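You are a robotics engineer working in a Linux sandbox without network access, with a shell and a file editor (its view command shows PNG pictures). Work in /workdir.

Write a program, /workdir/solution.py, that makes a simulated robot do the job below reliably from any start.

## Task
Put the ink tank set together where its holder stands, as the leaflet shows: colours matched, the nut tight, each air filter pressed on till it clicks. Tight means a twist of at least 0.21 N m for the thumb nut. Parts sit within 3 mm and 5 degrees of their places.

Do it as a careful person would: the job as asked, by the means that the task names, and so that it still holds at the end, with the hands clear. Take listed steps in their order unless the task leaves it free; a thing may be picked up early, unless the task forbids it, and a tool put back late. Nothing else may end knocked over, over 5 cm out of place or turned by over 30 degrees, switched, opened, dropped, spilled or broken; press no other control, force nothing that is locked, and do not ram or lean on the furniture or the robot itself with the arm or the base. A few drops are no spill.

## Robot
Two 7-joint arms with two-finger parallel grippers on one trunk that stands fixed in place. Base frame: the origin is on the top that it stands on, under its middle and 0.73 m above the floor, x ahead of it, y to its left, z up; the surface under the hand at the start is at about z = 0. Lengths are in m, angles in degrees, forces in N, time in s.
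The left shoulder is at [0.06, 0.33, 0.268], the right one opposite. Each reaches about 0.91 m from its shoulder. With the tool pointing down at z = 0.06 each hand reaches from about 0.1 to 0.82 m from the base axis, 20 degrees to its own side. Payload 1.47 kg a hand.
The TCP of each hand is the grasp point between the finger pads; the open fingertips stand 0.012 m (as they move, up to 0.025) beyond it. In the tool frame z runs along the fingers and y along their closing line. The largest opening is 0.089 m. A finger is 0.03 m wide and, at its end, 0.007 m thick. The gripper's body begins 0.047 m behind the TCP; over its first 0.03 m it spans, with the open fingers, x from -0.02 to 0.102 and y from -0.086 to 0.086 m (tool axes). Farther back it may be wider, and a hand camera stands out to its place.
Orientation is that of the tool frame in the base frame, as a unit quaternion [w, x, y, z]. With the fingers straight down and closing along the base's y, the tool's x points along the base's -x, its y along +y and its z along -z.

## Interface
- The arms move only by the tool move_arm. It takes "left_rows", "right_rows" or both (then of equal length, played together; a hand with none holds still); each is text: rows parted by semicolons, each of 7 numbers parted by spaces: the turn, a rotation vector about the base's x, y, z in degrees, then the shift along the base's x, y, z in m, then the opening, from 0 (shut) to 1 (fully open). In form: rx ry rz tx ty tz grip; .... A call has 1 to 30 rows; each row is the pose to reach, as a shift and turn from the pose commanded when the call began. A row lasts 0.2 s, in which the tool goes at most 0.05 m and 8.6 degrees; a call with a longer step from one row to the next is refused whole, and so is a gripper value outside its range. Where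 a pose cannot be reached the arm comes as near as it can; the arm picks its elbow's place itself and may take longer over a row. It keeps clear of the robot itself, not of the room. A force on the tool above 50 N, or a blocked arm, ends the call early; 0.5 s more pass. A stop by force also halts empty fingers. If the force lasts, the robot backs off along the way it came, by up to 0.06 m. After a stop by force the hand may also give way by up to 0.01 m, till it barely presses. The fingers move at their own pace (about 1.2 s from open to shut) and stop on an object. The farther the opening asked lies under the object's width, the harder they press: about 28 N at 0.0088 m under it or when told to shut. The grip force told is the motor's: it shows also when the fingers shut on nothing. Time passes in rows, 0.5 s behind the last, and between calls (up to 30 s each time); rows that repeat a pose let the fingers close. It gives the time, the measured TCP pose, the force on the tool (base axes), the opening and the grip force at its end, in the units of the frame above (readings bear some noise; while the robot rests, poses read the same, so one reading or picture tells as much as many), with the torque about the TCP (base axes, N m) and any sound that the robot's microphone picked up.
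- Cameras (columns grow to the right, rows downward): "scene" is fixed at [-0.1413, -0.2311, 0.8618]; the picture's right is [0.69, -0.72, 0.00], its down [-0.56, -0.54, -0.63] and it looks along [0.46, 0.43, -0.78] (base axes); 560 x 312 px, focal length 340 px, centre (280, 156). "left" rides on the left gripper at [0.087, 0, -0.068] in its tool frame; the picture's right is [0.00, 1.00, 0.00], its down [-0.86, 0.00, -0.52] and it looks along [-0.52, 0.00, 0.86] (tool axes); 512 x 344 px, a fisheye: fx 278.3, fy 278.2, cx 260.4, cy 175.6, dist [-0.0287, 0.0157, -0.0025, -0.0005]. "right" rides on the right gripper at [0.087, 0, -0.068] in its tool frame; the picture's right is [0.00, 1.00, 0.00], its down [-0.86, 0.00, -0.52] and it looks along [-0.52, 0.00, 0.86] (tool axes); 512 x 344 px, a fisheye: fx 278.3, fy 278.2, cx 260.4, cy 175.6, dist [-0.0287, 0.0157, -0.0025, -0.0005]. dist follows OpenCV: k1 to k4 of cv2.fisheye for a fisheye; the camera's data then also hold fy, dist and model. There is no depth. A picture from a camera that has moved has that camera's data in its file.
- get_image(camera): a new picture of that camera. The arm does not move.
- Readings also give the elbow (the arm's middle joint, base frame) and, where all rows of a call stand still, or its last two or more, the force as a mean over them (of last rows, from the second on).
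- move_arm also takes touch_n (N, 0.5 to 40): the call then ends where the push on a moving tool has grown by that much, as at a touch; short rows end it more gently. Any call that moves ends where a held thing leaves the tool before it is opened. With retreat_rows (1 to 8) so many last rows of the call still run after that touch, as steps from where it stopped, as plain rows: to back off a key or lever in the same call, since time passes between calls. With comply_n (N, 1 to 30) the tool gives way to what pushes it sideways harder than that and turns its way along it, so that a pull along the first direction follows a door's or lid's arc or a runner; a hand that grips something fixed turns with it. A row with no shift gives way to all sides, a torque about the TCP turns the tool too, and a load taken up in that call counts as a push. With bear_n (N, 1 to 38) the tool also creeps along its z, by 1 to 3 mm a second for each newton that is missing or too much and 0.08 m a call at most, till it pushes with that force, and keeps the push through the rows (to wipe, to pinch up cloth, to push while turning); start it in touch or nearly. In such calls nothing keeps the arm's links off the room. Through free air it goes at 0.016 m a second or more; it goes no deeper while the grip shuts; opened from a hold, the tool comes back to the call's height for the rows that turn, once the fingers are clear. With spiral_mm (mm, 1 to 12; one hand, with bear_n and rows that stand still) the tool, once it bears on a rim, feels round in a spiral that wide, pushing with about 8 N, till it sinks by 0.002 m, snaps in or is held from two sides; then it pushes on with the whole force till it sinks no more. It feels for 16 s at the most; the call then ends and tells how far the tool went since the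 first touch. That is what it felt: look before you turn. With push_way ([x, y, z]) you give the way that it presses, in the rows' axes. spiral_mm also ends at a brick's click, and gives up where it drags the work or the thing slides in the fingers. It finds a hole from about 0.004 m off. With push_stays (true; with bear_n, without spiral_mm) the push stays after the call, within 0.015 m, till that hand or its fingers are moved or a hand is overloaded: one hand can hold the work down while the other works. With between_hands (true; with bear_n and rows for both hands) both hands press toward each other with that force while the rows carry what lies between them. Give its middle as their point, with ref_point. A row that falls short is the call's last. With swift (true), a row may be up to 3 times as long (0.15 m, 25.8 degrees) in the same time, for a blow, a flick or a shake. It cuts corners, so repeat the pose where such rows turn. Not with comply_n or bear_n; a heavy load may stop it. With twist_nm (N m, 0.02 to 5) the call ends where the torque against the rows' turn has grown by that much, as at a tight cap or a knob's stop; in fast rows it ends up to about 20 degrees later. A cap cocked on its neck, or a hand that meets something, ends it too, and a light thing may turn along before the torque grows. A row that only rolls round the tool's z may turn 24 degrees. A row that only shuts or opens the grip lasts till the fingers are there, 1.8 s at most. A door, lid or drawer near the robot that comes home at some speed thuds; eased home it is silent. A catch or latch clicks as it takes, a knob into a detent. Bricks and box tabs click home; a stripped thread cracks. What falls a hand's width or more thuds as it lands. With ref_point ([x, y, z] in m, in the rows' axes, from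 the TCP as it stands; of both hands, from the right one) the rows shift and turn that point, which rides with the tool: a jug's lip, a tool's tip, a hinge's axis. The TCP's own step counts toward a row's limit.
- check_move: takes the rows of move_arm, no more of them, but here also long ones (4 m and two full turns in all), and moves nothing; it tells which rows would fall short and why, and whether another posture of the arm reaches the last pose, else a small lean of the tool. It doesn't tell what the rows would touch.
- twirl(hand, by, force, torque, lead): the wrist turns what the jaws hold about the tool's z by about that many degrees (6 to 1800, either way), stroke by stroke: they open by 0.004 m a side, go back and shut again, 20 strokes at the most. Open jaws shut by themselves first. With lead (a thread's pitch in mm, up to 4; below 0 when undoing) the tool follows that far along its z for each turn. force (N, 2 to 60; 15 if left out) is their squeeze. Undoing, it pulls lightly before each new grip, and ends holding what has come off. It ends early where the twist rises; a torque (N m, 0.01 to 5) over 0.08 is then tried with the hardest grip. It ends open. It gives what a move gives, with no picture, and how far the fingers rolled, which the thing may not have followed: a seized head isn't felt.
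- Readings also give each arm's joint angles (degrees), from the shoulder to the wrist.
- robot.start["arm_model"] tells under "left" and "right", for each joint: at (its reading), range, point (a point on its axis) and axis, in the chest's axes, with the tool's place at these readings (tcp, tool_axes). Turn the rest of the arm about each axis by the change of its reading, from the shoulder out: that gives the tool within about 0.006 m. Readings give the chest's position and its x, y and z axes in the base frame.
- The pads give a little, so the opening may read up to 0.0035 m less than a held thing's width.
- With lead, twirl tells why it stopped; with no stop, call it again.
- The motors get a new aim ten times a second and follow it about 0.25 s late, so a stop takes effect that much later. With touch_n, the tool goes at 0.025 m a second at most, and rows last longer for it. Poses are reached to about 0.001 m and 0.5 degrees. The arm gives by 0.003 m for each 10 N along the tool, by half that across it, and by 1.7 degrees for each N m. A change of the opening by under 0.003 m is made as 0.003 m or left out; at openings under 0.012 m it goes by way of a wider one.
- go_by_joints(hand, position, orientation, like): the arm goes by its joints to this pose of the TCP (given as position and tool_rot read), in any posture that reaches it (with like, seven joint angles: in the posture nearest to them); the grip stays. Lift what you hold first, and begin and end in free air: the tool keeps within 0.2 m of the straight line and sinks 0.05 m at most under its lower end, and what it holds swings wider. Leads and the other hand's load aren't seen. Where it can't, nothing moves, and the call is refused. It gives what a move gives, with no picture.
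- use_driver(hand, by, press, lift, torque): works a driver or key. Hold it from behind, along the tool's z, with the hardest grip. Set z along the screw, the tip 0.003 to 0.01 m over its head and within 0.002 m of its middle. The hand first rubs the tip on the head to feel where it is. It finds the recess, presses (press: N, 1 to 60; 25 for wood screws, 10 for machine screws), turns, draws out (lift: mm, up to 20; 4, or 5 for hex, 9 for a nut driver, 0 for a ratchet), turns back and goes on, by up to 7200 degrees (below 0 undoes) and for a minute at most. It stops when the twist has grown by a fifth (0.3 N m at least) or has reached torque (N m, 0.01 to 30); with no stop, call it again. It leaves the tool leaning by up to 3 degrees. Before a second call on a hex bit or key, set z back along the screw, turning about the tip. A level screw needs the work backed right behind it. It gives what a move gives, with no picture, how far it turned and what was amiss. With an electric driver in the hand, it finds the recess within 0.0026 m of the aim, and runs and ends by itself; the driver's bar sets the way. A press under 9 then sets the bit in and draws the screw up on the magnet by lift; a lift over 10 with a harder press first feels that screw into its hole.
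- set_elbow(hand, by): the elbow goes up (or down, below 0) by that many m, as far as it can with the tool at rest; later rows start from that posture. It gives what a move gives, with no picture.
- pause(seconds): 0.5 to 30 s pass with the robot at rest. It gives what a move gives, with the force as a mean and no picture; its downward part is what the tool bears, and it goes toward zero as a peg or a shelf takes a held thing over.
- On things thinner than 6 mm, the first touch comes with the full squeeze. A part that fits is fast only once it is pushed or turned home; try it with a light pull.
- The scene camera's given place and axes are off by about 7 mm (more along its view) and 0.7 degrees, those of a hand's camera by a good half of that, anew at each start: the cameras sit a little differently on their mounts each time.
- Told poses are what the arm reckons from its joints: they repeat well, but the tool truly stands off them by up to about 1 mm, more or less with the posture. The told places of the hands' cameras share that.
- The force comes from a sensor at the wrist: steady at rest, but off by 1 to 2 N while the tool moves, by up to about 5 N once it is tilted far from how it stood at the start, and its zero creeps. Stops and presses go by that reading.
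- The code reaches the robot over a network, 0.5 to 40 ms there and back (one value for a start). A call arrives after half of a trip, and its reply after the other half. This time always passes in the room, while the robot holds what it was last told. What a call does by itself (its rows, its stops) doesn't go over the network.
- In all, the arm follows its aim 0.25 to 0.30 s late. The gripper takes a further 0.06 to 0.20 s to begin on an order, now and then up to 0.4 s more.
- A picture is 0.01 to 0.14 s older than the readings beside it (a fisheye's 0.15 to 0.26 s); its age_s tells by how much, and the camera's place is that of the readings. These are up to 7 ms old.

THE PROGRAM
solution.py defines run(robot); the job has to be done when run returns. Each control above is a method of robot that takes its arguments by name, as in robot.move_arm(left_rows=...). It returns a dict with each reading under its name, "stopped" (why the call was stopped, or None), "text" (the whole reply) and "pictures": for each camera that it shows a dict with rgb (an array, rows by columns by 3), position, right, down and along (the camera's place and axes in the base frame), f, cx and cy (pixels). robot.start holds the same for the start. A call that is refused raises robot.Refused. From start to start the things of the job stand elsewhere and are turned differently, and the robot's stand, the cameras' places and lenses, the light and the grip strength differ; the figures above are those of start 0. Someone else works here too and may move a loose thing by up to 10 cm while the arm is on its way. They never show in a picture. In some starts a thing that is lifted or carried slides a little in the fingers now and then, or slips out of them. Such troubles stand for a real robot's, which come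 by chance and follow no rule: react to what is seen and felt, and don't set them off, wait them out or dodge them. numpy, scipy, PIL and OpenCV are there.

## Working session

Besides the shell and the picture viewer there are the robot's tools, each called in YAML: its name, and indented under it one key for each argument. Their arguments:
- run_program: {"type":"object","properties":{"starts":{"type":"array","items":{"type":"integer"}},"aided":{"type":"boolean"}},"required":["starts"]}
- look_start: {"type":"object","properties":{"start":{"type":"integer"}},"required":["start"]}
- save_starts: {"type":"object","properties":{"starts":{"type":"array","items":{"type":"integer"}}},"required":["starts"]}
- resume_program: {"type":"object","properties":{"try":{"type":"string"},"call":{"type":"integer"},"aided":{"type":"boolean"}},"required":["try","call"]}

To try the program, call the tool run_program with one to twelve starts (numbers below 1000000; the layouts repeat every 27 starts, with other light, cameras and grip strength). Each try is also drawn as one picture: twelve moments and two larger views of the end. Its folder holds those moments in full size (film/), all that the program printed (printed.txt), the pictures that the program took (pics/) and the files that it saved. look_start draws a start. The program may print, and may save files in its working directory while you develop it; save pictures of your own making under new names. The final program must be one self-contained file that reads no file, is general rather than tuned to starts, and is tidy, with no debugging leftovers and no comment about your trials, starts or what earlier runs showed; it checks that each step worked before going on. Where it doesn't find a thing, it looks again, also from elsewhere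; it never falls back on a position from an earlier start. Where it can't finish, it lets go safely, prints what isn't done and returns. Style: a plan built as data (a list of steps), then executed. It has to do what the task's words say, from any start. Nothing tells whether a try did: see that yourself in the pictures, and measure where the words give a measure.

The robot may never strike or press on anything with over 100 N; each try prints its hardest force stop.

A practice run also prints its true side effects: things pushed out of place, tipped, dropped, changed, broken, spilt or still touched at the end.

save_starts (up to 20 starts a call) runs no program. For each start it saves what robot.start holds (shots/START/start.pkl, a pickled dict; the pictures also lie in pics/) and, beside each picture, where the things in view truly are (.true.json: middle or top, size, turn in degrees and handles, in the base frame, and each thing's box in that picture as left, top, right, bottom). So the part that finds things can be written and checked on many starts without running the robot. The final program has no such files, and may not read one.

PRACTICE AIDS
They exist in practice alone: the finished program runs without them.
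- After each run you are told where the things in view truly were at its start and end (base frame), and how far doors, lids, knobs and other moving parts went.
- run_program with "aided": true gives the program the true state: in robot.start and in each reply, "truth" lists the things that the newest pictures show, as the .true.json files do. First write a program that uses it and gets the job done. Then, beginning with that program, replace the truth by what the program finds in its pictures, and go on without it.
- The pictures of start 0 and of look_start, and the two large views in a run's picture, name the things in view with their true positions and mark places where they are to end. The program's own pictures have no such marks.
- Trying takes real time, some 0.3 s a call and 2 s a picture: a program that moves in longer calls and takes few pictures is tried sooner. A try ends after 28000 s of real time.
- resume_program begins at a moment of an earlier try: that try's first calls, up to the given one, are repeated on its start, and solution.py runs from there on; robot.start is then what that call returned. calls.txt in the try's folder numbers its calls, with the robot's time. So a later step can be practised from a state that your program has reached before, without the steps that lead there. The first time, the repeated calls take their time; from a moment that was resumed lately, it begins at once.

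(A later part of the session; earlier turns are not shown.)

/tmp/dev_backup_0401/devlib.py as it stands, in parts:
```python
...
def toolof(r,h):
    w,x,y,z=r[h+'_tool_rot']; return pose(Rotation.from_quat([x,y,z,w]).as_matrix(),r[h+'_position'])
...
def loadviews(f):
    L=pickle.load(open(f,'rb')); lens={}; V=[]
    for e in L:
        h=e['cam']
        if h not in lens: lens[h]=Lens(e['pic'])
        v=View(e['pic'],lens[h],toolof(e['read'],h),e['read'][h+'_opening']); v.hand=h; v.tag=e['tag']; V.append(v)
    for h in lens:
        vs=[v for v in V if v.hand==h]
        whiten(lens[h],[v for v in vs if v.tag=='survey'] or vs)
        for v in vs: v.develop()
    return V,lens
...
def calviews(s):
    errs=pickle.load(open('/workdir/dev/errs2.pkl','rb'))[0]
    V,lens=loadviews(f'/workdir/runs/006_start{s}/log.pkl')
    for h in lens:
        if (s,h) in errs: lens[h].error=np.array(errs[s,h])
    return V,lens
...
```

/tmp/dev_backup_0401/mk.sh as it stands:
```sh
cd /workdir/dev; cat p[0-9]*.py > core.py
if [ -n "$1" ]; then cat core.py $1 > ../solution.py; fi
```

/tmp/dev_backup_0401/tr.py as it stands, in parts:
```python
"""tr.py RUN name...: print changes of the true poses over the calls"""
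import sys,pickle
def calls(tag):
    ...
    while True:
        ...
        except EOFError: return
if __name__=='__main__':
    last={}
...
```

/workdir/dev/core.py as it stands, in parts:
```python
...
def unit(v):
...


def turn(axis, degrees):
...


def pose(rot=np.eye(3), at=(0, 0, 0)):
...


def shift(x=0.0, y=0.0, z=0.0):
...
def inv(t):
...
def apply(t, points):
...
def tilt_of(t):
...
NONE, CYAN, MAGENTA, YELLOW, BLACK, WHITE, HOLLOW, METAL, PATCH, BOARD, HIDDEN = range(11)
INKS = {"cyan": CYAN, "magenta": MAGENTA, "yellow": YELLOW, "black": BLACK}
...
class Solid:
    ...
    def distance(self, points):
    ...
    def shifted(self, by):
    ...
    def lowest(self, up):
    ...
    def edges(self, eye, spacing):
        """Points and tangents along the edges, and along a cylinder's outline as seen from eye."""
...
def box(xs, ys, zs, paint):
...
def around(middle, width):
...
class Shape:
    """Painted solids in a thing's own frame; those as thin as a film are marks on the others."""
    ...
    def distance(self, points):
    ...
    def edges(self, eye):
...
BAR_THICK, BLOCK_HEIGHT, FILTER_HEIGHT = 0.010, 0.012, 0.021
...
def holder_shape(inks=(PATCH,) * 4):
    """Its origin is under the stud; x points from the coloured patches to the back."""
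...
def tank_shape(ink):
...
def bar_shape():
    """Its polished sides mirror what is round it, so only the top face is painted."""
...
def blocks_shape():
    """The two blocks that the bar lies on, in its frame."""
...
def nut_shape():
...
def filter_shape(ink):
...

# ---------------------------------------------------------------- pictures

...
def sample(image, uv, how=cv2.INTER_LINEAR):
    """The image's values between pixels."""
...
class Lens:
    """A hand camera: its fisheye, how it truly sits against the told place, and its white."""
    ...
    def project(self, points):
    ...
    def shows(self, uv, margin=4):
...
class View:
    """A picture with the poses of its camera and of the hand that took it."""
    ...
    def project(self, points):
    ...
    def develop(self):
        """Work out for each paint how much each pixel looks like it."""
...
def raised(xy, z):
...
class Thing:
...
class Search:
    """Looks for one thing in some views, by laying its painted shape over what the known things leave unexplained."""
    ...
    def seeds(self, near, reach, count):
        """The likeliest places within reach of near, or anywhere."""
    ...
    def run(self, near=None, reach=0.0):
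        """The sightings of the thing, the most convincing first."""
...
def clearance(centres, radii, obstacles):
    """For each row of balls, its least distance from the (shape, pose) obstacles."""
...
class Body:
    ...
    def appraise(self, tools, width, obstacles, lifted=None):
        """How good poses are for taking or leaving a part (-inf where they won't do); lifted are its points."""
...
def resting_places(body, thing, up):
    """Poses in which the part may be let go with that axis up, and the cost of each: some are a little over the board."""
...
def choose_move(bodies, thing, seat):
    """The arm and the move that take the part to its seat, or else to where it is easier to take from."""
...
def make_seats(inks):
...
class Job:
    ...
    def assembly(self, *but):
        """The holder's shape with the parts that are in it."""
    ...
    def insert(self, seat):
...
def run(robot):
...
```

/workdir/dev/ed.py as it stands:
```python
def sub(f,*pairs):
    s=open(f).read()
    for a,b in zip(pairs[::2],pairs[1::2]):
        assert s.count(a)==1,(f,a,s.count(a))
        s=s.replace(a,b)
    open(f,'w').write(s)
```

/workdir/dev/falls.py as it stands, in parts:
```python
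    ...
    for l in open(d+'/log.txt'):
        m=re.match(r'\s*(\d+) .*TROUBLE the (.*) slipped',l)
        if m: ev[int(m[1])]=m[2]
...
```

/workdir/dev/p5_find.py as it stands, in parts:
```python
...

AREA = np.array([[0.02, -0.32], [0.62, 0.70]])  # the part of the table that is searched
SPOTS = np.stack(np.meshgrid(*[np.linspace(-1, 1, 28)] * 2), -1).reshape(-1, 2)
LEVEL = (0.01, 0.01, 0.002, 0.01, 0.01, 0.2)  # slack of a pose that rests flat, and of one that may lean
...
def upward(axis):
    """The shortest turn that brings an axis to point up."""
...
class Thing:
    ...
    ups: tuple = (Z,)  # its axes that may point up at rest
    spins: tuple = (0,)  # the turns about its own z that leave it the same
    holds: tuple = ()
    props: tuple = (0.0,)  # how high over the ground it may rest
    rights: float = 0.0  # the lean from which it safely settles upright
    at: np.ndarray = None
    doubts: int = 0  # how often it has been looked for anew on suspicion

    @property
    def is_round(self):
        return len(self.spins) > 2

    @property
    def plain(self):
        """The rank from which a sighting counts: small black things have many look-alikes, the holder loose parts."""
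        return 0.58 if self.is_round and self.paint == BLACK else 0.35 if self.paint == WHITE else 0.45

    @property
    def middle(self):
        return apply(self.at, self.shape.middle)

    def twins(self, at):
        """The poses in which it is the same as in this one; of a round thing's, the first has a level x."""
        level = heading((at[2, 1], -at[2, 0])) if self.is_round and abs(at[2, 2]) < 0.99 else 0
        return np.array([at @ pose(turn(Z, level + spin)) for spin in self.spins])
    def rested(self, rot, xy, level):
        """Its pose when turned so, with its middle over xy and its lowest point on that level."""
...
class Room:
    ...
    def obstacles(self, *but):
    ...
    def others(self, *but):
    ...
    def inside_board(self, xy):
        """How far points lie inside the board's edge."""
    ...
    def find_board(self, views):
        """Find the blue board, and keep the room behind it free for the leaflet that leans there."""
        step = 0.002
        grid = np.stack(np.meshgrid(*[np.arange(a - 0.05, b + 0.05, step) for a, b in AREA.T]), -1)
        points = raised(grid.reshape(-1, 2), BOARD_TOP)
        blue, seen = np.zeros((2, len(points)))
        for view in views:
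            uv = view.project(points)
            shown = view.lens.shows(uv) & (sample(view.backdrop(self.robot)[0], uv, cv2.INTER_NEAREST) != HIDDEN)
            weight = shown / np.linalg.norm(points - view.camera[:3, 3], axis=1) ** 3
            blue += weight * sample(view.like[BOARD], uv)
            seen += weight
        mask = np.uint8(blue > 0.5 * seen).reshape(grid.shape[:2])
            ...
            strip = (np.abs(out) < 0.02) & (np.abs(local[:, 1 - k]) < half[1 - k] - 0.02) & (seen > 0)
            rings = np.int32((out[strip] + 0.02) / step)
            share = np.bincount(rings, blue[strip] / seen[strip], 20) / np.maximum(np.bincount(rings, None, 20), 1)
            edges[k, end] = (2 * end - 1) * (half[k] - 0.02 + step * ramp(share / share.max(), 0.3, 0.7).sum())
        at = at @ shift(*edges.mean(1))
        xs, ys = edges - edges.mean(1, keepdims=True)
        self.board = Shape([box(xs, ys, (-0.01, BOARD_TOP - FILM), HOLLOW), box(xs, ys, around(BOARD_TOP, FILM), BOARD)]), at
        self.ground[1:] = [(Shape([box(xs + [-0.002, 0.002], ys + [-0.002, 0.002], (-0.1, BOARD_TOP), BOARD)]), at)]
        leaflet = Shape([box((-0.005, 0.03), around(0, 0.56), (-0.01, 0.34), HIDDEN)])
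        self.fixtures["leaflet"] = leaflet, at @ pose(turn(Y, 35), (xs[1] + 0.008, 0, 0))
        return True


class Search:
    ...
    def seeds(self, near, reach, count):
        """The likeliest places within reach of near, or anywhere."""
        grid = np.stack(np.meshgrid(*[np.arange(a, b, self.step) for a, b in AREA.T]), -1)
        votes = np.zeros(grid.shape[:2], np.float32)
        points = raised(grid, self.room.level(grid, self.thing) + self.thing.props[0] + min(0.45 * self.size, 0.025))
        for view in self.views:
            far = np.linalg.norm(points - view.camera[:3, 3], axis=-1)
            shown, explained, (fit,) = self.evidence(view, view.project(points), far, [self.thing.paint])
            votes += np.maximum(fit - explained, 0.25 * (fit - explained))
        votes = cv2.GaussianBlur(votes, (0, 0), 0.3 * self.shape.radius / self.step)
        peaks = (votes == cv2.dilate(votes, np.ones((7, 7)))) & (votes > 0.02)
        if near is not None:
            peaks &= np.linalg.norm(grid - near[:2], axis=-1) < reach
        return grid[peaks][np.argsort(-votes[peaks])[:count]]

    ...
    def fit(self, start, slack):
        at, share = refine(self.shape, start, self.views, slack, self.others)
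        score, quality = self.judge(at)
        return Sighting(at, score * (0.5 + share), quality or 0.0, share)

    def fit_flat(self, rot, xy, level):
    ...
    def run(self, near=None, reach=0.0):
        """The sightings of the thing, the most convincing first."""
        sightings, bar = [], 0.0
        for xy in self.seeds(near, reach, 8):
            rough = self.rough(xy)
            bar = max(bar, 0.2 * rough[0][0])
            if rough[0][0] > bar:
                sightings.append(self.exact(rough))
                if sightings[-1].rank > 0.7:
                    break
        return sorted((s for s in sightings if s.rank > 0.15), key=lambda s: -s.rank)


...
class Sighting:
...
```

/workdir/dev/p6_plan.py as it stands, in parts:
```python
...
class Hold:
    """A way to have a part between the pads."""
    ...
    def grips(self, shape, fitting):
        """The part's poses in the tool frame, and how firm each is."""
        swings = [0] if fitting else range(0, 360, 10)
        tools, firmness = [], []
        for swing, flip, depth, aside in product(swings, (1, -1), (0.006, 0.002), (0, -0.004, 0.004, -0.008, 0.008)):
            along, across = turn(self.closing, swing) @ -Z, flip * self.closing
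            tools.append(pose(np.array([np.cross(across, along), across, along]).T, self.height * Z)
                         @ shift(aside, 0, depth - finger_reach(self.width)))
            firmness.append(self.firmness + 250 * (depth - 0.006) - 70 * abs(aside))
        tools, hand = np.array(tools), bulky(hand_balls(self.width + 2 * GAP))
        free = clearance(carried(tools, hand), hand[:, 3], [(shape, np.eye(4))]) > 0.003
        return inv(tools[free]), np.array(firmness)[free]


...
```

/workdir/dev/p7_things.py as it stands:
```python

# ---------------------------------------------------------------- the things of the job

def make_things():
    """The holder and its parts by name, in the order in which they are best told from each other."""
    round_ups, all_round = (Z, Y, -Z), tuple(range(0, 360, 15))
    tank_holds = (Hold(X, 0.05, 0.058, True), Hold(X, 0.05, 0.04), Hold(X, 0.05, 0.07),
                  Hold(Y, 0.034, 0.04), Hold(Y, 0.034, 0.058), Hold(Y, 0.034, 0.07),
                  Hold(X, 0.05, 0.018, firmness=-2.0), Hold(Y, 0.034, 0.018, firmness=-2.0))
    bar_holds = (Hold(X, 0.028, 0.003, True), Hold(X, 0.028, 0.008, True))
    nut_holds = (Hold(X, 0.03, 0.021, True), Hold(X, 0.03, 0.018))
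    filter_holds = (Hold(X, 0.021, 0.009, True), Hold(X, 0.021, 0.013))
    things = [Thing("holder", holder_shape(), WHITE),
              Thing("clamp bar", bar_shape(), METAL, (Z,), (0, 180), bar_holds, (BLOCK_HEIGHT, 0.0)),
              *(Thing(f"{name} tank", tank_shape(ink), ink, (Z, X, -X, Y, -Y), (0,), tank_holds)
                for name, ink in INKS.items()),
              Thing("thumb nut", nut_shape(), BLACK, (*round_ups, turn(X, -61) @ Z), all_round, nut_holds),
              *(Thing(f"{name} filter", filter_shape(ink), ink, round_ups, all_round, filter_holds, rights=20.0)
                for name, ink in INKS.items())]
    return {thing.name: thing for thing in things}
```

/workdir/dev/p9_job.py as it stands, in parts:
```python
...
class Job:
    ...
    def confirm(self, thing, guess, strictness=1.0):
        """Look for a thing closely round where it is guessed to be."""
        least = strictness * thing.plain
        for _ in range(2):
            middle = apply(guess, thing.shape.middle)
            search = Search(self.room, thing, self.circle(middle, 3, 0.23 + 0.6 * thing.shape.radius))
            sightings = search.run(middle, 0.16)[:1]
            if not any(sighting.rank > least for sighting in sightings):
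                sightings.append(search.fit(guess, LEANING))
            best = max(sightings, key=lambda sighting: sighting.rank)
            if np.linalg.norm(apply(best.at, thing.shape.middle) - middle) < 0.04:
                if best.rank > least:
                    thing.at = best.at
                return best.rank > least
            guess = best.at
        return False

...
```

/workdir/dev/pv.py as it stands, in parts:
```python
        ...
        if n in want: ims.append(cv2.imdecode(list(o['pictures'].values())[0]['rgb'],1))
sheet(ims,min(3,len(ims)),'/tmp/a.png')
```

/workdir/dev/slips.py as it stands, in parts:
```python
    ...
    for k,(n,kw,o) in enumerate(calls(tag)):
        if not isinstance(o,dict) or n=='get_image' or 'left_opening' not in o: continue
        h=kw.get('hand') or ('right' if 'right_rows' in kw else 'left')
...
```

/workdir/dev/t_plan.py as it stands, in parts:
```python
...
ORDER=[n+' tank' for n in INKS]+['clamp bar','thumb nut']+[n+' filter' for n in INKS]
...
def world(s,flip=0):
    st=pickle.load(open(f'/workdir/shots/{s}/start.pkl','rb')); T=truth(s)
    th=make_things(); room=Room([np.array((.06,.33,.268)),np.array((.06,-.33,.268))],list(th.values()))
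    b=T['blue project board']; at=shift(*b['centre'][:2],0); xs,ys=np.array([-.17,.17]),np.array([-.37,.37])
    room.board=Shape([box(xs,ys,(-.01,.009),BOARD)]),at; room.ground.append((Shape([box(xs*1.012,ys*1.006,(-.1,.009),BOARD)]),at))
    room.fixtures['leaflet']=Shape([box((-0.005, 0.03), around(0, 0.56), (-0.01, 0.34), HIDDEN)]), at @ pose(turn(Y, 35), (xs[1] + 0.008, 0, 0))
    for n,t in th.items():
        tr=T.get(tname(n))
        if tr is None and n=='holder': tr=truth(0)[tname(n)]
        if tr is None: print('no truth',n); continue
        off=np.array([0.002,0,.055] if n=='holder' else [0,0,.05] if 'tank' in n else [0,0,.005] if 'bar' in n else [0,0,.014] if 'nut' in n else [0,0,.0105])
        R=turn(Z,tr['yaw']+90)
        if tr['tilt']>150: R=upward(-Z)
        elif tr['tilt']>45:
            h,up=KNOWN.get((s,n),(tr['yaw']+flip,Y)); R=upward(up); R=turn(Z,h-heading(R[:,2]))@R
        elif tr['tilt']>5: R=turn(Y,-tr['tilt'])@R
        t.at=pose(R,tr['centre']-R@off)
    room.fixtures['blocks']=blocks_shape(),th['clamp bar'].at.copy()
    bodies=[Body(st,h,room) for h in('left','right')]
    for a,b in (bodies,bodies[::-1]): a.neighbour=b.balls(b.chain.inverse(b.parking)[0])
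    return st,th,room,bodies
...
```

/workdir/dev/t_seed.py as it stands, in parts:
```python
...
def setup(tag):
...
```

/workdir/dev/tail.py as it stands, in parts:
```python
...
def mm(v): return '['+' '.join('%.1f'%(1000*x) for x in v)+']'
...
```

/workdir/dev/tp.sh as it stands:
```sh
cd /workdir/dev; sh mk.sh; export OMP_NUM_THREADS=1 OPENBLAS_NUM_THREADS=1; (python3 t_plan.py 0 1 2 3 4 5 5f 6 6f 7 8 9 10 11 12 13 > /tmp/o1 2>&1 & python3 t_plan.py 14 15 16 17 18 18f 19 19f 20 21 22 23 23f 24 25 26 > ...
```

```bash
cd /workdir/dev; cat > mosaic.py <<'E'
import sys; sys.path.insert(0,'/workdir/dev')
from devlib import *
from tr import calls
def runviews(tag,want):
    n=0; V=[]; lens={}; last=None
    for name,kw,o in calls(tag):
        if name=='start':
            for h in('left','right'):
                p=o['pictures'][h]; lens[h]=Lens(dict(p,rgb=cv2.imdecode(p['rgb'],1)))
        if name=='get_image':
            n+=1
            if n in want:
                h=kw['camera']; p=o['pictures'][h]; V.append(View(dict(p,rgb=cv2.imdecode(p['rgb'],1)),lens[h],toolof(last,h),last[h+'_opening']))
        elif isinstance(o,dict): last=o
    return V
if __name__=='__main__':
    V=runviews(sys.argv[1],range(int(sys.argv[2]),int(sys.argv[3])+1))
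    xs,ys=np.arange(1.0,-.2,-.002),np.arange(1.0,-1.0,-.002)
    G=np.stack(np.meshgrid(xs,ys,indexing='ij'),-1); P=raised(G,0.0); S=[]
    for v in V:
        uv=v.project(P); im=sample(np.float32(v.raw),uv); im[~v.lens.shows(uv)|((uv[...,1]>200)&(abs(uv[...,0]-260)<110))]=np.nan; S.append(im)
    im=np.uint8(np.nan_to_num(np.nanmedian(S,0)))
    for x in np.arange(0,1,.2): cv2.putText(im,'%.1f'%x,(0,int((1-x)/.002)),0,.4,(255,0,0)); im[int((1-x)/.002),::6]=255,0,0
    for y in np.arange(-.8,1,.2): cv2.putText(im,'%.1f'%y,(int((1-y)/.002),12),0,.4,(255,0,0)); im[::6,int((1-y)/.002)]=255,0,0
    Image.fromarray(im).save('/tmp/a.png')
E
python3 mosaic.py 015_start49 225 250 2>&1 | tail -1
```

```text
  im=np.uint8(np.nan_to_num(np.nanmedian(S,0)))
```

View /tmp/a.png

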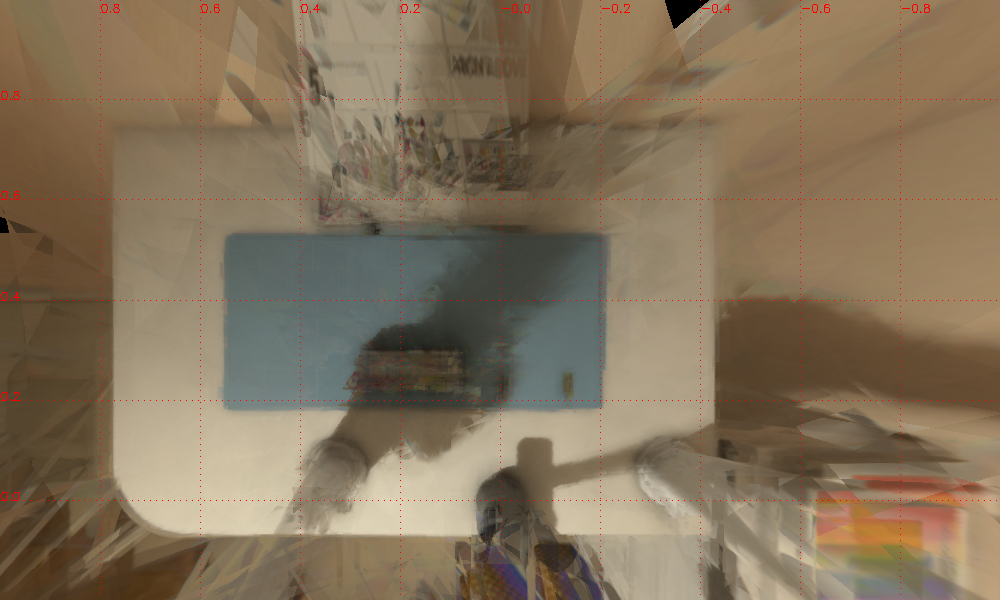

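```bash
cd /workdir/dev
python3 - <<'E'
from ed import sub
sub('p5_find.py',
'''AREA = np.array([[0.02, -0.32], [0.62, 0.70]])  # the part of the table that is searched
''','''AREA = np.array([[0.02, -0.32], [0.62, 0.70]])  # the part of the table that is worked on
TABLE = np.array([[-0.06, -0.42], [0.72, 0.76]])  # and all of it, where a dropped part may roll
''',
'''        """Find the blue board, and keep the room behind it free for the leaflet that leans there."""''',
'''        """Find the blue board, and with it the leaflet and the wall behind it."""''',
'''        leaflet = Shape([box((-0.005, 0.03), around(0, 0.56), (-0.01, 0.34), HIDDEN)])
        self.fixtures["leaflet"] = leaflet, at @ pose(turn(Y, 35), (xs[1] + 0.008, 0, 0))
        return True
''','''        leaflet = Shape([box((0, 0.03), around(0, 0.54), (0, 0.02), WHITE), box((0, 0.03), around(0, 0.54), (0.02, 0.34), HIDDEN)])
        self.fixtures["leaflet"] = leaflet, at @ pose(turn(Y, 35), (xs[1] + 0.012, 0, 0))
        self.fixtures["wall"] = Shape([box((0, 0.1), around(0, 2.0), (0, 1.0), HIDDEN)]), at @ shift(xs[1] + 0.21)
        return True

    def place(self, thing, at):
        """Note where a thing has been seen; the leaflet can only be behind it."""
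        thing.at = at
        shape, leaning = self.fixtures["leaflet"]
        overlap = thing.girth - shape.distance(apply(inv(leaning), thing.middle))
        self.fixtures["leaflet"] = shape, leaning @ shift(np.clip(overlap, 0, 0.01))

    def admits(self, thing, at):
        """Whether the robot and the holder leave room for the thing in this pose."""
        middle, holder = apply(at, thing.shape.middle), self.things[0]
        solids = [(solid, where) for shape, where in self.robot for solid in shape.bulk]
        if thing is not holder and holder.at is not None:
            solids += [(solid, holder.at) for solid in holder.shape.bulk if not solid.round]
        return all(solid.distance(apply(inv(where), middle)) > thing.girth - 0.005 for solid, where in solids)
''',
'''    @property
    def middle(self):
        return apply(self.at, self.shape.middle)
''','''    @property
    def middle(self):
        return apply(self.at, self.shape.middle)

    @property
    def girth(self):
        """How near its middle can come to anything else."""
        return (self.shape.high - self.shape.low).min() / 2
''',
'''for a, b in AREA.T]), -1)
        votes''','''for a, b in TABLE.T]), -1)
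        votes''',
'''            shown, explained, (fit,) = ''','''            _, explained, (fit,) = ''',
'''        return Sighting(at, score * (0.5 + share), quality or 0.0, share)
''','''        share *= self.room.admits(self.thing, at)
        return Sighting(at, score * (0.5 + share), quality or 0.0, share)
''')
sub('p9_job.py','''                    thing.at = best.at
                return''','''                    self.room.place(thing, best.at)
                return''')
sub('p6_plan.py','''            along, across = turn(self.closing, swing) @ -Z, flip * self.closing
''','''            along, across = turn(self.closing, swing) @ (X if self.closing[2] else -Z), flip * self.closing
''')
sub('p7_things.py','''Hold(X, 0.03, 0.018))''','''Hold(X, 0.03, 0.018), Hold(Z, 0.027, 0.0135, firmness=-2.0))''',
'''Hold(X, 0.021, 0.013))''','''Hold(X, 0.021, 0.013), Hold(Z, 0.021, 0.0105, firmness=-2.0))''')
E
sh mk.sh tail.py; cat t_seed2.py; cat t_seed.py; grep -n "calibrate\|inks\|board" ../runs/015_start49/log.txt | cut -c1-200
```

```text
from t_seed import *
rows=[]
for a in sys.argv[1:]:
    tag,name=a.split(':'); name=name.replace('_',' ')
    s=int(tag.split('start')[1]); T=truth(s); job,V=setup(tag)
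    for t in list(job.things.values())[1:]:
        if t.name==name: break
        r=Search(job.room,t,V).run(); t.at=r[0].at if r else None
        if len(t.props)>1: job.room.fixtures['blocks']=blocks_shape(),t.at
    S=Search(job.room,t,V); c=np.array(T[tname(name)]['centre']); print(a,c,T[tname(name)]['tilt'])
    for xy in S.seeds(None,0,int(os.environ.get('NS',0))):
        p=S.rough(xy)
        if p[0][0]<=0: continue
        e=S.exact(p)
        print('   seed',xy,'rough %.0f'%p[0][0],'->',e.at[:3,3],'tilt %.0f q %.2f sh %.2f merit %.0f'%(tilt_of(e.at),e.quality,e.share,e.merit))
    e=S.exact(S.rough(c[:2])); print('   true',e.at[:3,3],'tilt %.0f q %.2f sh %.2f merit %.0f'%(tilt_of(e.at),e.quality,e.share,e.merit))
    vs=[v for v in V if v.lens.shows(v.project(c))]
    vs.sort(key=lambda v:np.linalg.norm(v.camera[:3,3]-c))
    ims=[draw(v,[(t.shape,e.at)],3,(c,(170,170))) for v in vs[:7]]
    rows+=ims+[np.zeros((170,170,3),np.uint8)]*(7-len(ims))
    for v in vs: v.raw=np.uint8(classmap(v)/230*v.lens.white*.9)
    ims=[draw(v,[],3,(c,(170,170))) for v in vs[:7]]
    rows+=ims+[np.zeros((170,170,3),np.uint8)]*(7-len(ims))
sheet(rows,7,'/tmp/a.png')
"""t_seed.py RUN...: survey replay; rank of the true seed and result per thing"""
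import sys
from devlib import *
from replay import loadcalls
from tr import calls
def surveyviews(tag,n=14):
    V=[]; last=None; start=None
    for name,kw,o in calls(tag):
        if name=='start': start=o; p=dict(o['pictures']['left']); p['rgb']=cv2.imdecode(p['rgb'],1); lens=Lens(p)
        if name=='get_image':
            p=dict(o['pictures']['left']); p['rgb']=cv2.imdecode(p['rgb'],1)
            V.append(View(p,lens,toolof(last,'left'),last['left_opening']))
            if len(V)==n: break
        elif isinstance(o,dict): last=o
    for p in start['pictures'].values(): p['rgb']=cv2.imdecode(p['rgb'],1)
    return start,lens,V
class R:
    class Refused(Exception): pass
def setup(tag):
    start,lens,V=surveyviews(tag); r=R(); r.start=start
    job=Job(r); job.arm=job.arms[0]; job.arm.lens=lens
    balance(lens,V[:10]); job.room.find_board(V[:10])
    job.holder.at=Search(job.room,job.holder,V[:10]).run()[0].at
    for v in V[10:]: v.develop()
    job.calibrate(V[10:]); job.inks=job.read_patches(V[10:]); job.holder.shape=job.assembly(); job.room.find_board(V)
    return job,V
if __name__=='__main__':
  for tag in sys.argv[1:]:
    s=int(tag.split('start')[1]); T=truth(s); job,V=setup(tag); out=[]
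    for t in list(job.things.values())[1:]:
        S=Search(job.room,t,V); tr=T.get(tname(t.name))
        sd=S.seeds(None,0,30)
        rank=-1
        if tr:
            d=np.linalg.norm(sd-tr['centre'][:2],axis=1); rank=int(np.flatnonzero(d<t.shape.radius*.8)[0]) if (d<t.shape.radius*.8).any() else 99
        r=S.run(); t.at=r[0].at if r else None
        if len(t.props)>1 and r and t.at[2,3]>0.015: job.room.fixtures['blocks']=blocks_shape(),t.at
        c=compare(t,T)
        if rank>0 or c[0] in 'Bm' or r[0].rank<t.plain+.1: out.append('%s rank %d %s %s'%(t.name,rank,c,r and 'sh %.2f q %.2f'%(r[0].share,r[0].quality)))
    print(tag,'|'.join(out),flush=True)
2:  31    46   board ('[353.7 174.0 0.0] tilt 0.0 yaw 0.0', '[170.6 369.9 9.0]')
5:  43    63   calibrate [260.1 174.8 9.0] tilt 0.0 yaw -0.3 share 0.83 [0.9 -2.2 0.4 1.8 -1.7 -1.9]
6:  43    63   calibrate [280.2 174.7 9.0] tilt 0.0 yaw 179.7 share 0.62 [0.9 -2.3 0.3 1.6 -1.7 -1.9]
7:  43    63   inks (1, 2, 3, 4)
8:  43    63   board ('[356.4 175.1 0.0] tilt 0.0 yaw 0.0', '[169.3 369.1 9.0]')
```

```bash
cd /workdir/dev; cat > t_lost.py <<'E'
"""t_lost.py RUN name a-b ...: search for a thing in pictures a..b with everything before it fitted"""
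from t_seed import *
from mosaic import runviews
from t_plan import ORDER
tag,name=sys.argv[1],sys.argv[2].replace('_',' ')
job,V=setup(tag); job.seats=make_seats(job.inks); lens=job.arm.lens
for t in list(job.things.values())[1:]:
    r=Search(job.room,t,V).run(); t.at=r[0].at if r else None
    if len(t.props)>1: job.room.fixtures['blocks']=blocks_shape(),t.at
for n in ORDER[:ORDER.index(name)]: job.fitted.append(job.things[n]); job.room.things.remove(job.things[n])
job.holder.shape=job.assembly(); t=job.things[name]; t.at=None
import time
for r in sys.argv[3:]:
    a,b=map(int,r.split('-')); W=runviews(tag,range(a,b+1))
    for v in W: v.lens=lens; v.develop()
    t0=time.time(); S=Search(job.room,t,W); print(r,'seeds',(S.seeds(None,0,12)*1000).round().astype(int).tolist())
    print('   ',' | '.join('%s tilt %.0f q %.2f sh %.2f'%((1000*apply(x.at,t.shape.middle)).round(),tilt_of(x.at),x.quality,x.share) for x in S.run()),'t %.1f'%(time.time()-t0))
E
grep -n "10 views" ../runs/015_start49/log.txt | cut -c1-60 | tail -5; python3 t_lost.py 015_start49 black_filter 206-215 225-234 241-250
```

```text
3:  31    46   search holder pic 10 10 views: [258.5 174.1 9
458: 796  1293   search black filter pic 190 10 views: [291.
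465: 853  1404   search black filter pic 209 10 views: [299.
476: 928  1538   search black filter pic 234 10 views: [68.3
481: 976  1620   search black filter pic 250 10 views: [54.0
206-215 seeds [[293, 175], [307, 93], [307, 113], [535, 259], [532, 239], [310, 227], [57, -27], [287, 224], [526, -41], [121, -420], [278, 142], [121, 282]]
    [533. 250.  14.] tilt 90 q 0.84 sh 0.71 t 15.1
225-234 seeds [[290, 175], [310, 209], [310, 96], [-8, 757], [535, -35], [115, -420], [100, -420], [537, 256], [-60, 673], [-57, 731], [62, -15], [532, 169]]
    [537. 254.  11.] tilt 180 q 0.90 sh 0.47 | [ 118. -431.   10.] tilt 90 q 0.94 sh 0.44 | [ 118. -431.   10.] tilt 90 q 0.94 sh 0.44 | [536. -46.  10.] tilt 90 q 0.92 sh 0.33 | [311.  96.  63.] tilt 180 q 0.88 sh 0.22 | [  3. 768.   7.] tilt 90 q 0.57 sh 0.21 t 19.8
241-250 seeds [[537, 256], [529, 20], [526, -32], [526, 142], [115, -420], [301, 78], [173, -420], [284, 131], [310, 122], [57, -15], [281, 198], [310, 154]]
    [536. 253.  13.] tilt 90 q 0.85 sh 0.61 | [ 174. -437.    5.] tilt 91 q 0.74 sh 0.31 t 5.0
```

```bash
cd /workdir/dev; python3 - <<'E'
from ed import sub
sub('p5_find.py','TABLE = np.array([[-0.06, -0.42], [0.72, 0.76]])','TABLE = np.array([[-0.04, -0.39], [0.71, 0.74]])',
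'self.seeds(near, reach, 8):','self.seeds(near, reach, 14 if near is None else 8):')
sub('t_plan.py',"""    room.fixtures['leaflet']=Shape([box((-0.005, 0.03), around(0, 0.56), (-0.01, 0.34), HIDDEN)]), at @ pose(turn(Y, 35), (xs[1] + 0.008, 0, 0))
""","""    room.fixtures['leaflet']=Shape([box((0, 0.03), around(0, 0.54), (0, 0.34), HIDDEN)]), at @ pose(turn(Y, 35), (xs[1] + 0.012, 0, 0))
    room.fixtures["wall"] = Shape([box((0, 0.1), around(0, 2.0), (0, 1.0), HIDDEN)]), at @ shift(xs[1] + 0.21)
""")
E
sh mk.sh tail.py; cat > t_drop.py <<'E'
"""t_drop.py NAME N SEED: random resting poses after a fall; does the planner get the part to its seat?"""
from t_plan import *
name=sys.argv[1].replace('_',' '); rng=np.random.default_rng(int(sys.argv[3])); bad=0; N=int(sys.argv[2]); stages=[]
def pts(t): return np.vstack([s.edges(s.middle+Z,0.004)[0] for s in t.shape.bulk])
for it in range(N):
    s=int(rng.integers(27)); st,th,room,bodies=world(s); t=th[name]; H=th['holder']
    if t.at is None: continue
    S=make_seats((1,2,3,4)); done=ORDER[:ORDER.index(name)]
    H.shape=Shape(holder_shape().solids+[x.shifted(S[n].at[:3,3]) for n in done for x in th[n].shape.solids])
    for n in done: room.things.remove(th[n])
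    P=pts(t); a=t.middle[:2]; b=(H.at@S[name].at)[:2,3]; obs=room.others(t); edge=[(room.board[0],room.board[1])]
    def gapat(at,lev): return clearance(apply(at,P)[None],np.zeros(len(P)),obs+(edge if lev==0 else []))[0]
    while True:
        xy=a+(b-a)*max(0,rng.uniform(-.6,1))+rng.normal(0,.03,2); up=t.ups[rng.integers(len(t.ups))] if rng.random()<.4 or not t.is_round else Y
        rot=turn(Z,rng.uniform(0,360))@upward(up); lev=.009*(room.inside_board(xy)>0)
        if gapat(t.rested(rot,xy,lev+1e-4),lev)>0.0005: break
    roll=up is Y and t.is_round; d=(np.cross(rot[:,2],Z)[:2] if roll else unit(rng.normal(size=2))); hit=False
    for k in range(int(rng.uniform(0,.3 if 'filter' in name and roll else .1)/.001)):
        n=xy+.001*d; l2=min(lev,.009*(room.inside_board(n)>-.012)) if roll else lev
        if (n<TABLE[0]).any() or (n>TABLE[1]).any(): break
        if gapat(t.rested(rot,n,l2+1e-4),l2)<0.0002:
            hit=True
            if roll and rng.random()<.6:   # swing parallel to the wall
                best=max(range(-50,51,2),key=lambda y:gapat(t.rested(turn(Z,y)@rot,xy,lev+1e-4),lev)); rot=turn(Z,best)@rot; d=(turn(Z,best)@np.r_[d,0])[:2]; roll=False; continue
            break
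        xy,lev=n,l2
    t.at=t.rested(rot,xy,lev); room.place(t,t.at); first=t.at.copy(); out=[]; t0=time.time()
    for k in range(5):
        r=choose_move(bodies,t,H.at@S[name].at)
        if r is None: out.append('NONE'); break
        j,m=r; B=bodies[j]; out.append('%s%.0f%s'%('LR'[j],m.merit,'e' if abs((inv(m.held)@np.r_[Z,0])[1])>.9 or abs(m.held[1,2])>.9 else ''))
        if m.up is None: break
        places,costs=resting_places(B,t,m.up); mm=B.appraise(places@inv(m.held),m.width,room.obstacles(t))-costs; Q=places[mm.argmax()]
        t.at=t.rested(np.eye(3) if t.is_round and m.up[2]>.5 else Q[:3,:3],apply(Q,t.shape.middle)[:2],.009)
    else: out.append('LOOP')
    stages.append(len(out))
    if out[-1] in('NONE','LOOP') or len(out)>3 or 'R' in ''.join(out):
        near=min((clearance(apply(first,P)[None],np.zeros(len(P)),[o])[0],round(o[0].radius,3)) for o in obs)
        print(s,apply(first,t.shape.middle).round(3),'axis',first[:3,2].round(1),'near %.3f r %.3f'%near,*out,'t %.0f'%(time.time()-t0),flush=True)
    bad+=out[-1] in('NONE','LOOP')
print(name,'bad',bad,'of',len(stages),np.bincount(stages))
E
(timeout 560 python3 t_drop.py magenta_filter 70 1 > /tmp/d1.txt 2>&1 & timeout 560 python3 t_drop.py cyan_tank 70 1 > /tmp/d2.txt 2>&1; wait); cat /tmp/d1.txt /tmp/d2.txt
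```

```text
10 [ 0.536 -0.041  0.019] axis [0.7 0.7 0. ] near 0.000 r 0.319 NONE t 2
12 [0.533 0.279 0.019] axis [-0.6  0.8  0. ] near 0.000 r 0.319 NONE t 2
21 [0.533 0.034 0.019] axis [-0.6  0.8  0. ] near 0.000 r 0.319 NONE t 2
14 [0.323 0.146 0.019] axis [-0.7 -0.7  0. ] near 0.006 r 0.131 NONE t 2
19 [0.315 0.201 0.019] axis [-0.9 -0.4  0. ] near 0.000 r 0.131 NONE t 2
19 [0.316 0.229 0.019] axis [-0.9 -0.4  0. ] near 0.000 r 0.131 NONE t 2
22 [0.316 0.112 0.019] axis [-0.9 -0.4  0. ] near 0.000 r 0.131 NONE t 2
6 [0.315 0.15  0.019] axis [-0.9 -0.4  0. ] near 0.000 r 0.131 NONE t 2
magenta filter bad 8 of 70 [ 0 19 34 17]
9 [0.336 0.251 0.026] axis [0.1 1.  0. ] near 0.000 r 0.127 NONE t 3
cyan tank bad 1 of 70 [ 0 15 49  6]
```

```bash
cd /workdir/dev; python3 - <<'E'
from ed import sub
sub('p6_plan.py','(X if self.closing[2] else -Z)','(Y if self.closing[2] else -Z)')
open('p7_things.py','w').write('''

# ---------------------------------------------------------------- the things of the job

def skew_holds(shape):
    """Holds at a slant to a round part's axis, and end to end: they get it out of corners where it lies."""
    holds = []
    for slant in 22, 45, 68, 90:
        closing = turn(Y, -slant) @ X
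        low, high = (side * min(solid.lowest(side * closing) for solid in shape.bulk) for side in (1, -1))
        holds.append(Hold(closing, high - low, (low + high) / 2 / closing[2], firmness=-4.0))
    return holds


def make_things():
    """The holder and its parts by name, in the order in which they are best told from each other."""
    round_ups, all_round = (Z, Y, -Z), tuple(range(0, 360, 15))
    tank_holds = (Hold(X, 0.05, 0.058, True), Hold(X, 0.05, 0.04), Hold(X, 0.05, 0.07),
                  Hold(Y, 0.034, 0.04), Hold(Y, 0.034, 0.058), Hold(Y, 0.034, 0.07),
                  Hold(X, 0.05, 0.018, firmness=-2.0), Hold(Y, 0.034, 0.018, firmness=-2.0))
    bar_holds = (Hold(X, 0.028, 0.003, True), Hold(X, 0.028, 0.008, True))
    nut_holds = (Hold(X, 0.03, 0.021, True), Hold(X, 0.03, 0.018), *skew_holds(nut_shape()))
    filter_holds = (Hold(X, 0.021, 0.009, True), Hold(X, 0.021, 0.013), *skew_holds(filter_shape(PATCH)))
    things = [Thing("holder", holder_shape(), WHITE),
              Thing("clamp bar", bar_shape(), METAL, (Z,), (0, 180), bar_holds, (BLOCK_HEIGHT, 0.0)),
              *(Thing(f"{name} tank", tank_shape(ink), ink, (Z, X, -X, Y, -Y), (0,), tank_holds)
                for name, ink in INKS.items()),
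              Thing("thumb nut", nut_shape(), BLACK, (*round_ups, turn(X, -61) @ Z), all_round, nut_holds),
              *(Thing(f"{name} filter", filter_shape(ink), ink, round_ups, all_round, filter_holds, rights=20.0)
                for name, ink in INKS.items())]
    return {thing.name: thing for thing in things}
''')
sub('t_drop.py',"'e' if abs((inv(m.held)@np.r_[Z,0])[1])>.9 or abs(m.held[1,2])>.9 else ''","'s' if abs(m.held[1,2])>.2 else ''","""or 'R' in ''.join(out):""","""or 'R' in ''.join(out) or (len(sys.argv)>4 and 's' in ''.join(out)):""")
E
sh mk.sh tail.py
(timeout 570 python3 t_drop.py magenta_filter 70 1 s > /tmp/d1.txt 2>&1 & (timeout 200 python3 t_drop.py clamp_bar 50 1;  timeout 370 python3 t_drop.py thumb_nut 45 1 s) > /tmp/d2.txt 2>&1; wait); cat /tmp/d1.txt /tmp/d2.txt
```

```text
12 [ 0.291 -0.056  0.019] axis [ 0.6 -0.8  0. ] near 0.002 r 0.018 L4s L9 L10 t 9
20 [0.316 0.08  0.019] axis [-0.1 -1.   0. ] near 0.000 r 0.131 L3s L9 L10 t 8
10 [ 0.536 -0.041  0.019] axis [0.7 0.7 0. ] near 0.000 r 0.319 L3s L9 L10 t 9
8 [0.315 0.218 0.019] axis [-0. -1.  0.] near 0.000 r 0.131 L2s L9 L10 t 8
12 [0.533 0.279 0.019] axis [-0.6  0.8  0. ] near 0.000 r 0.319 NONE t 4
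21 [0.533 0.034 0.019] axis [-0.6  0.8  0. ] near 0.000 r 0.319 NONE t 4
10 [ 0.408 -0.048  0.019] axis [1.  0.1 0. ] near 0.001 r 0.018 L5s L9 L10 t 12
14 [0.323 0.146 0.019] axis [-0.7 -0.7  0. ] near 0.006 r 0.131 L4s L9 L10 t 10
19 [0.315 0.201 0.019] axis [-0.9 -0.4  0. ] near 0.000 r 0.131 L2s L9 L10 t 9
19 [0.316 0.229 0.019] axis [-0.9 -0.4  0. ] near 0.000 r 0.131 L2s L9 L10 t 7
22 [0.316 0.112 0.019] axis [-0.9 -0.4  0. ] near 0.000 r 0.131 L3s L9 L10 t 8
6 [0.315 0.15  0.019] axis [-0.9 -0.4  0. ] near 0.000 r 0.131 L2s L9 L10 t 8
magenta filter bad 2 of 70 [ 0 13 34 23]
20 [ 0.279 -0.027  0.014] axis [0. 0. 1.] near 0.001 r 0.071 NONE t 0
3 [ 0.249 -0.038  0.014] axis [0. 0. 1.] near 0.001 r 0.018 NONE t 0
2 [0.251 0.016 0.014] axis [0. 0. 1.] near 0.001 r 0.071 NONE t 0
20 [0.223 0.051 0.014] axis [0. 0. 1.] near 0.001 r 0.127 NONE t 0
3 [0.227 0.027 0.014] axis [0. 0. 1.] near 0.001 r 0.071 NONE t 0
6 [ 0.267 -0.028  0.014] axis [0. 0. 1.] near 0.000 r 0.071 NONE t 0
15 [ 0.224 -0.034  0.014] axis [0. 0. 1.] near 0.001 r 0.071 NONE t 0
16 [0.224 0.052 0.014] axis [0. 0. 1.] near 0.000 r 0.127 NONE t 0
15 [ 0.251 -0.092  0.014] axis [0. 0. 1.] near 0.001 r 0.071 NONE t 0
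20 [ 0.212 -0.091  0.014] axis [0. 0. 1.] near 0.001 r 0.018 NONE t 0
8 [0.253 0.043 0.014] axis [0. 0. 1.] near 0.001 r 0.127 NONE t 0
10 [0.237 0.036 0.014] axis [0. 0. 1.] near 0.012 r 0.127 NONE t 0
20 [ 0.234 -0.042  0.014] axis [0. 0. 1.] near 0.001 r 0.071 NONE t 0
clamp bar bad 13 of 50 [ 0 45  5]
20 [0.091 0.254 0.015] axis [-1.  -0.2  0. ] near 0.000 r 0.125 NONE t 5
6 [0.092 0.164 0.015] axis [-0.2 -1.   0. ] near 0.049 r 0.018 L4s L10 t 2
12 [0.156 0.121 0.015] axis [-0.8 -0.6  0. ] near 0.047 r 0.127 L4s L10 t 2
22 [0.143 0.316 0.015] axis [-1.  -0.2  0. ] near 0.001 r 0.125 NONE t 4
22 [0.08  0.24  0.015] axis [-0.5 -0.9  0. ] near 0.012 r 0.125 L2s L10 t 4
24 [0.13  0.106 0.015] axis [ 1.  -0.2  0. ] near 0.050 r 0.018 L4s L10 t 2
thumb nut bad 2 of 45 [ 0  4 32  9]
```

```bash
cd /workdir/dev; grep -h "slipped" ../runs/01[2345]*/log.txt | sed 's/.*TROUBLE the //; s/ slipped.*//' | sort | uniq -c; for d in ../runs/01[35]*; do echo -n "$(basename $d | cut -c5-):$(grep -c 'slipped' $d/log.txt) "; done; echo; python3 slips.py 015 | cut -c1-200 | head -24
```

```text
      2 black filter
      5 black tank
      1 clamp bar
      1 cyan filter
      5 cyan tank
      7 magenta tank
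      3 thumb nut
      2 yellow filter
     10 yellow tank
start28:0 start29:2 start31:2 start32:3 start33:1 start35:2 start38:0 start40:0 start41:2 start42:2 start43:0 start44:0 start28:0 start32:4 start38:1 start44:0 start45:2 start46:7 start47:0 start49:5 start50:0 start51:1 
start32 91 move_arm call +1 t +1.7 w 0.0499 F 28 z0 0.084 z 0.084->0.172 None
start32 158 move_arm call +1 t +1.2 w 0.0499 F 27 z0 0.083 z 0.083->0.150 None
start32 248 move_arm call +1 t +1.3 w 0.0499 F 27 z0 0.072 z 0.072->0.157 None
start32 280 go_by_joints call +5 t +6.6 w 0.0499 F 28 z0 0.073 z 0.301->0.271 thud
start38 156 move_arm call +1 t +1.7 w 0.0340 F 27 z0 0.039 z 0.039->0.152 None
start45 60 move_arm call +1 t +1.2 w 0.0500 F 27 z0 0.083 z 0.083->0.159 None
start45 621 move_arm call +1 t +2.4 w 0.0204 F 28 z0 0.034 z 0.034->0.184 thud
start46 149 move_arm call +1 t +1.4 w 0.0500 F 28 z0 0.083 z 0.083->0.168 None
start46 178 go_by_joints call +2 t +5.5 w 0.0500 F 27 z0 0.084 z 0.224->0.226 thud
start46 205 move_arm call +1 t +2.2 w 0.0500 F 27 z0 0.083 z 0.083->0.224 thud
start46 232 move_arm call +1 t +1.5 w 0.0500 F 28 z0 0.084 z 0.084->0.168 None
start46 291 move_arm call +1 t +1.6 w 0.0500 F 28 z0 0.084 z 0.084->0.186 None
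start46 643 go_by_joints call +2 t +4.1 w 0.0209 F 28 z0 0.037 z 0.178->0.180 thud
start46 733 move_arm call +1 t +1.8 w 0.0209 F 28 z0 0.037 z 0.037->0.156 None
start49 92 go_by_joints call +2 t +3.6 w 0.0499 F 27 z0 0.084 z 0.225->0.224 thud
start49 134 go_by_joints call +4 t +7.4 w 0.0339 F 29 z0 0.039 z 0.189->0.202 thud
start49 232 move_arm call +1 t +1.4 w 0.0499 F 28 z0 0.084 z 0.084->0.163 None
start49 395 move_arm call +8 t +13.2 w 0.0294 F 28 z0 0.043 z 0.184->0.101 None
start49 746 move_arm call +1 t +1.9 w 0.0208 F 28 z0 0.037 z 0.037->0.158 None
start51 122 move_arm call +1 t +1.6 w 0.0499 F 28 z0 0.084 z 0.084->0.172 None
```

```bash
cd /workdir/dev; awk '$1+0>=95 && $1+0<=245' ../runs/015_start45/log.txt | grep -E "search|move [LR]|put down|TROUBLE|STEP|in hand" | cut -c1-190; python3 tr.py 015_start45 magenta tank | head -12 | cut -c1-150
```

```text
 101   171 STEP put the magenta tank into its pocket
 111   182   search magenta tank pic 31 3 views: [171.7 482.6 16.6] tilt 90.0 yaw 104.2 q 0.84 sh 0.91
 111   182   move L merit 8.9 w 0.050 up [-0. -1. -0.] tool [111.9 467.4 31.0] tilt 150.0 yaw -165.8 held [-60.6 0.0 -18.4]
 124   208   in hand pic 34 d [-0.4 0.9 0.0] rot 0.0 shares 0.64 0.64
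 127   211   in hand pic 35 d [-0.3 0.2 0.3] rot 0.0 shares 0.69 0.69
 132   224   put down [417.2 305.3 25.7] tilt 90.0 yaw 0.1
 141   234   search magenta tank pic 38 3 views: [415.8 306.5 25.6] tilt 90.0 yaw -0.4 q 0.99 sh 0.90
 141   234   move L merit 10.0 w 0.050 up [-0. -1. -0.] tool [416.2 364.5 42.2] tilt 180.0 yaw -90.4 held [58.0 -0.0 16.6]
 154   255   in hand pic 41 d [0.0 1.4 -0.8] rot 0.0 shares 0.86 0.86
 157   257   in hand pic 42 d [0.2 0.2 0.3] rot 0.0 shares 0.86 0.86
 162   269   put down [416.9 306.5 25.6] tilt 90.0 yaw -0.3
 171   279   search magenta tank pic 45 3 views: [419.0 306.6 25.6] tilt 90.0 yaw -0.2 q 1.00 sh 0.91
 171   279   move L merit 10.0 w 0.050 up [-0. -1. -0.] tool [419.1 364.6 42.2] tilt 180.0 yaw -90.2 held [58.0 -0.0 16.6]
 184   303   in hand pic 48 d [0.3 1.2 -0.6] rot 0.0 shares 0.78 0.78
 187   305   in hand pic 49 d [-0.1 0.4 -0.5] rot 0.0 shares 0.83 0.83
 192   317   put down [416.9 305.8 26.0] tilt 90.2 yaw 0.3
 201   327   search magenta tank pic 52 3 views: [418.6 305.3 25.6] tilt 90.0 yaw 0.2 q 0.99 sh 0.92
 201   327   move L merit 10.0 w 0.050 up [-0. -1. -0.] tool [418.4 363.3 42.2] tilt 180.0 yaw -89.8 held [58.0 -0.0 16.6]
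 214   352   in hand pic 55 d [0.2 1.2 -0.3] rot 0.0 shares 0.82 0.82
 217   354   in hand pic 56 d [0.1 0.1 -0.3] rot 0.0 shares 0.76 0.76
 222   366   put down [417.6 305.3 25.6] tilt 89.9 yaw 0.2
 222   366 TROUBLE the magenta tank can't be taken as it has to go in
 231   376   search magenta tank pic 59 3 views: [419.2 305.1 25.6] tilt 90.0 yaw 0.2 q 0.99 sh 0.90
 231   376   move L merit 10.0 w 0.050 up [-0. -1. -0.] tool [419.0 363.1 42.2] tilt 180.0 yaw -89.8 held [58.0 -0.0 16.6]
 238   390 TROUBLE the magenta tank is no longer where it was
0 start cyan ink tank [0.362, 0.322, 0.059] -171.0 0
0 start magenta ink tank [0.124, 0.47, 0.017] 7.0 90
0 start yellow ink tank [0.398, 0.473, 0.059] 103.0 0
0 start black ink tank [0.255, 0.457, 0.059] -88.0 0
0 start magenta air filter [0.423, 0.237, 0.02] -60.0 0
0 start tank holder [0.262, 0.175, 0.064] -90.0 0
59 move_arm cyan ink tank [0.363, 0.321, 0.059] -169.0 0
60 move_arm cyan ink tank [0.361, 0.319, 0.059] -169.0 0
87 move_arm cyan ink tank [0.361, 0.318, 0.059] -169.0 0
88 move_arm cyan ink tank [0.361, 0.319, 0.2] -169.0 0
89 go_by_joints cyan ink tank [0.27, 0.253, 0.2] -90.0 1
92 move_arm cyan ink tank [0.271, 0.253, 0.106] -90.0 0
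```

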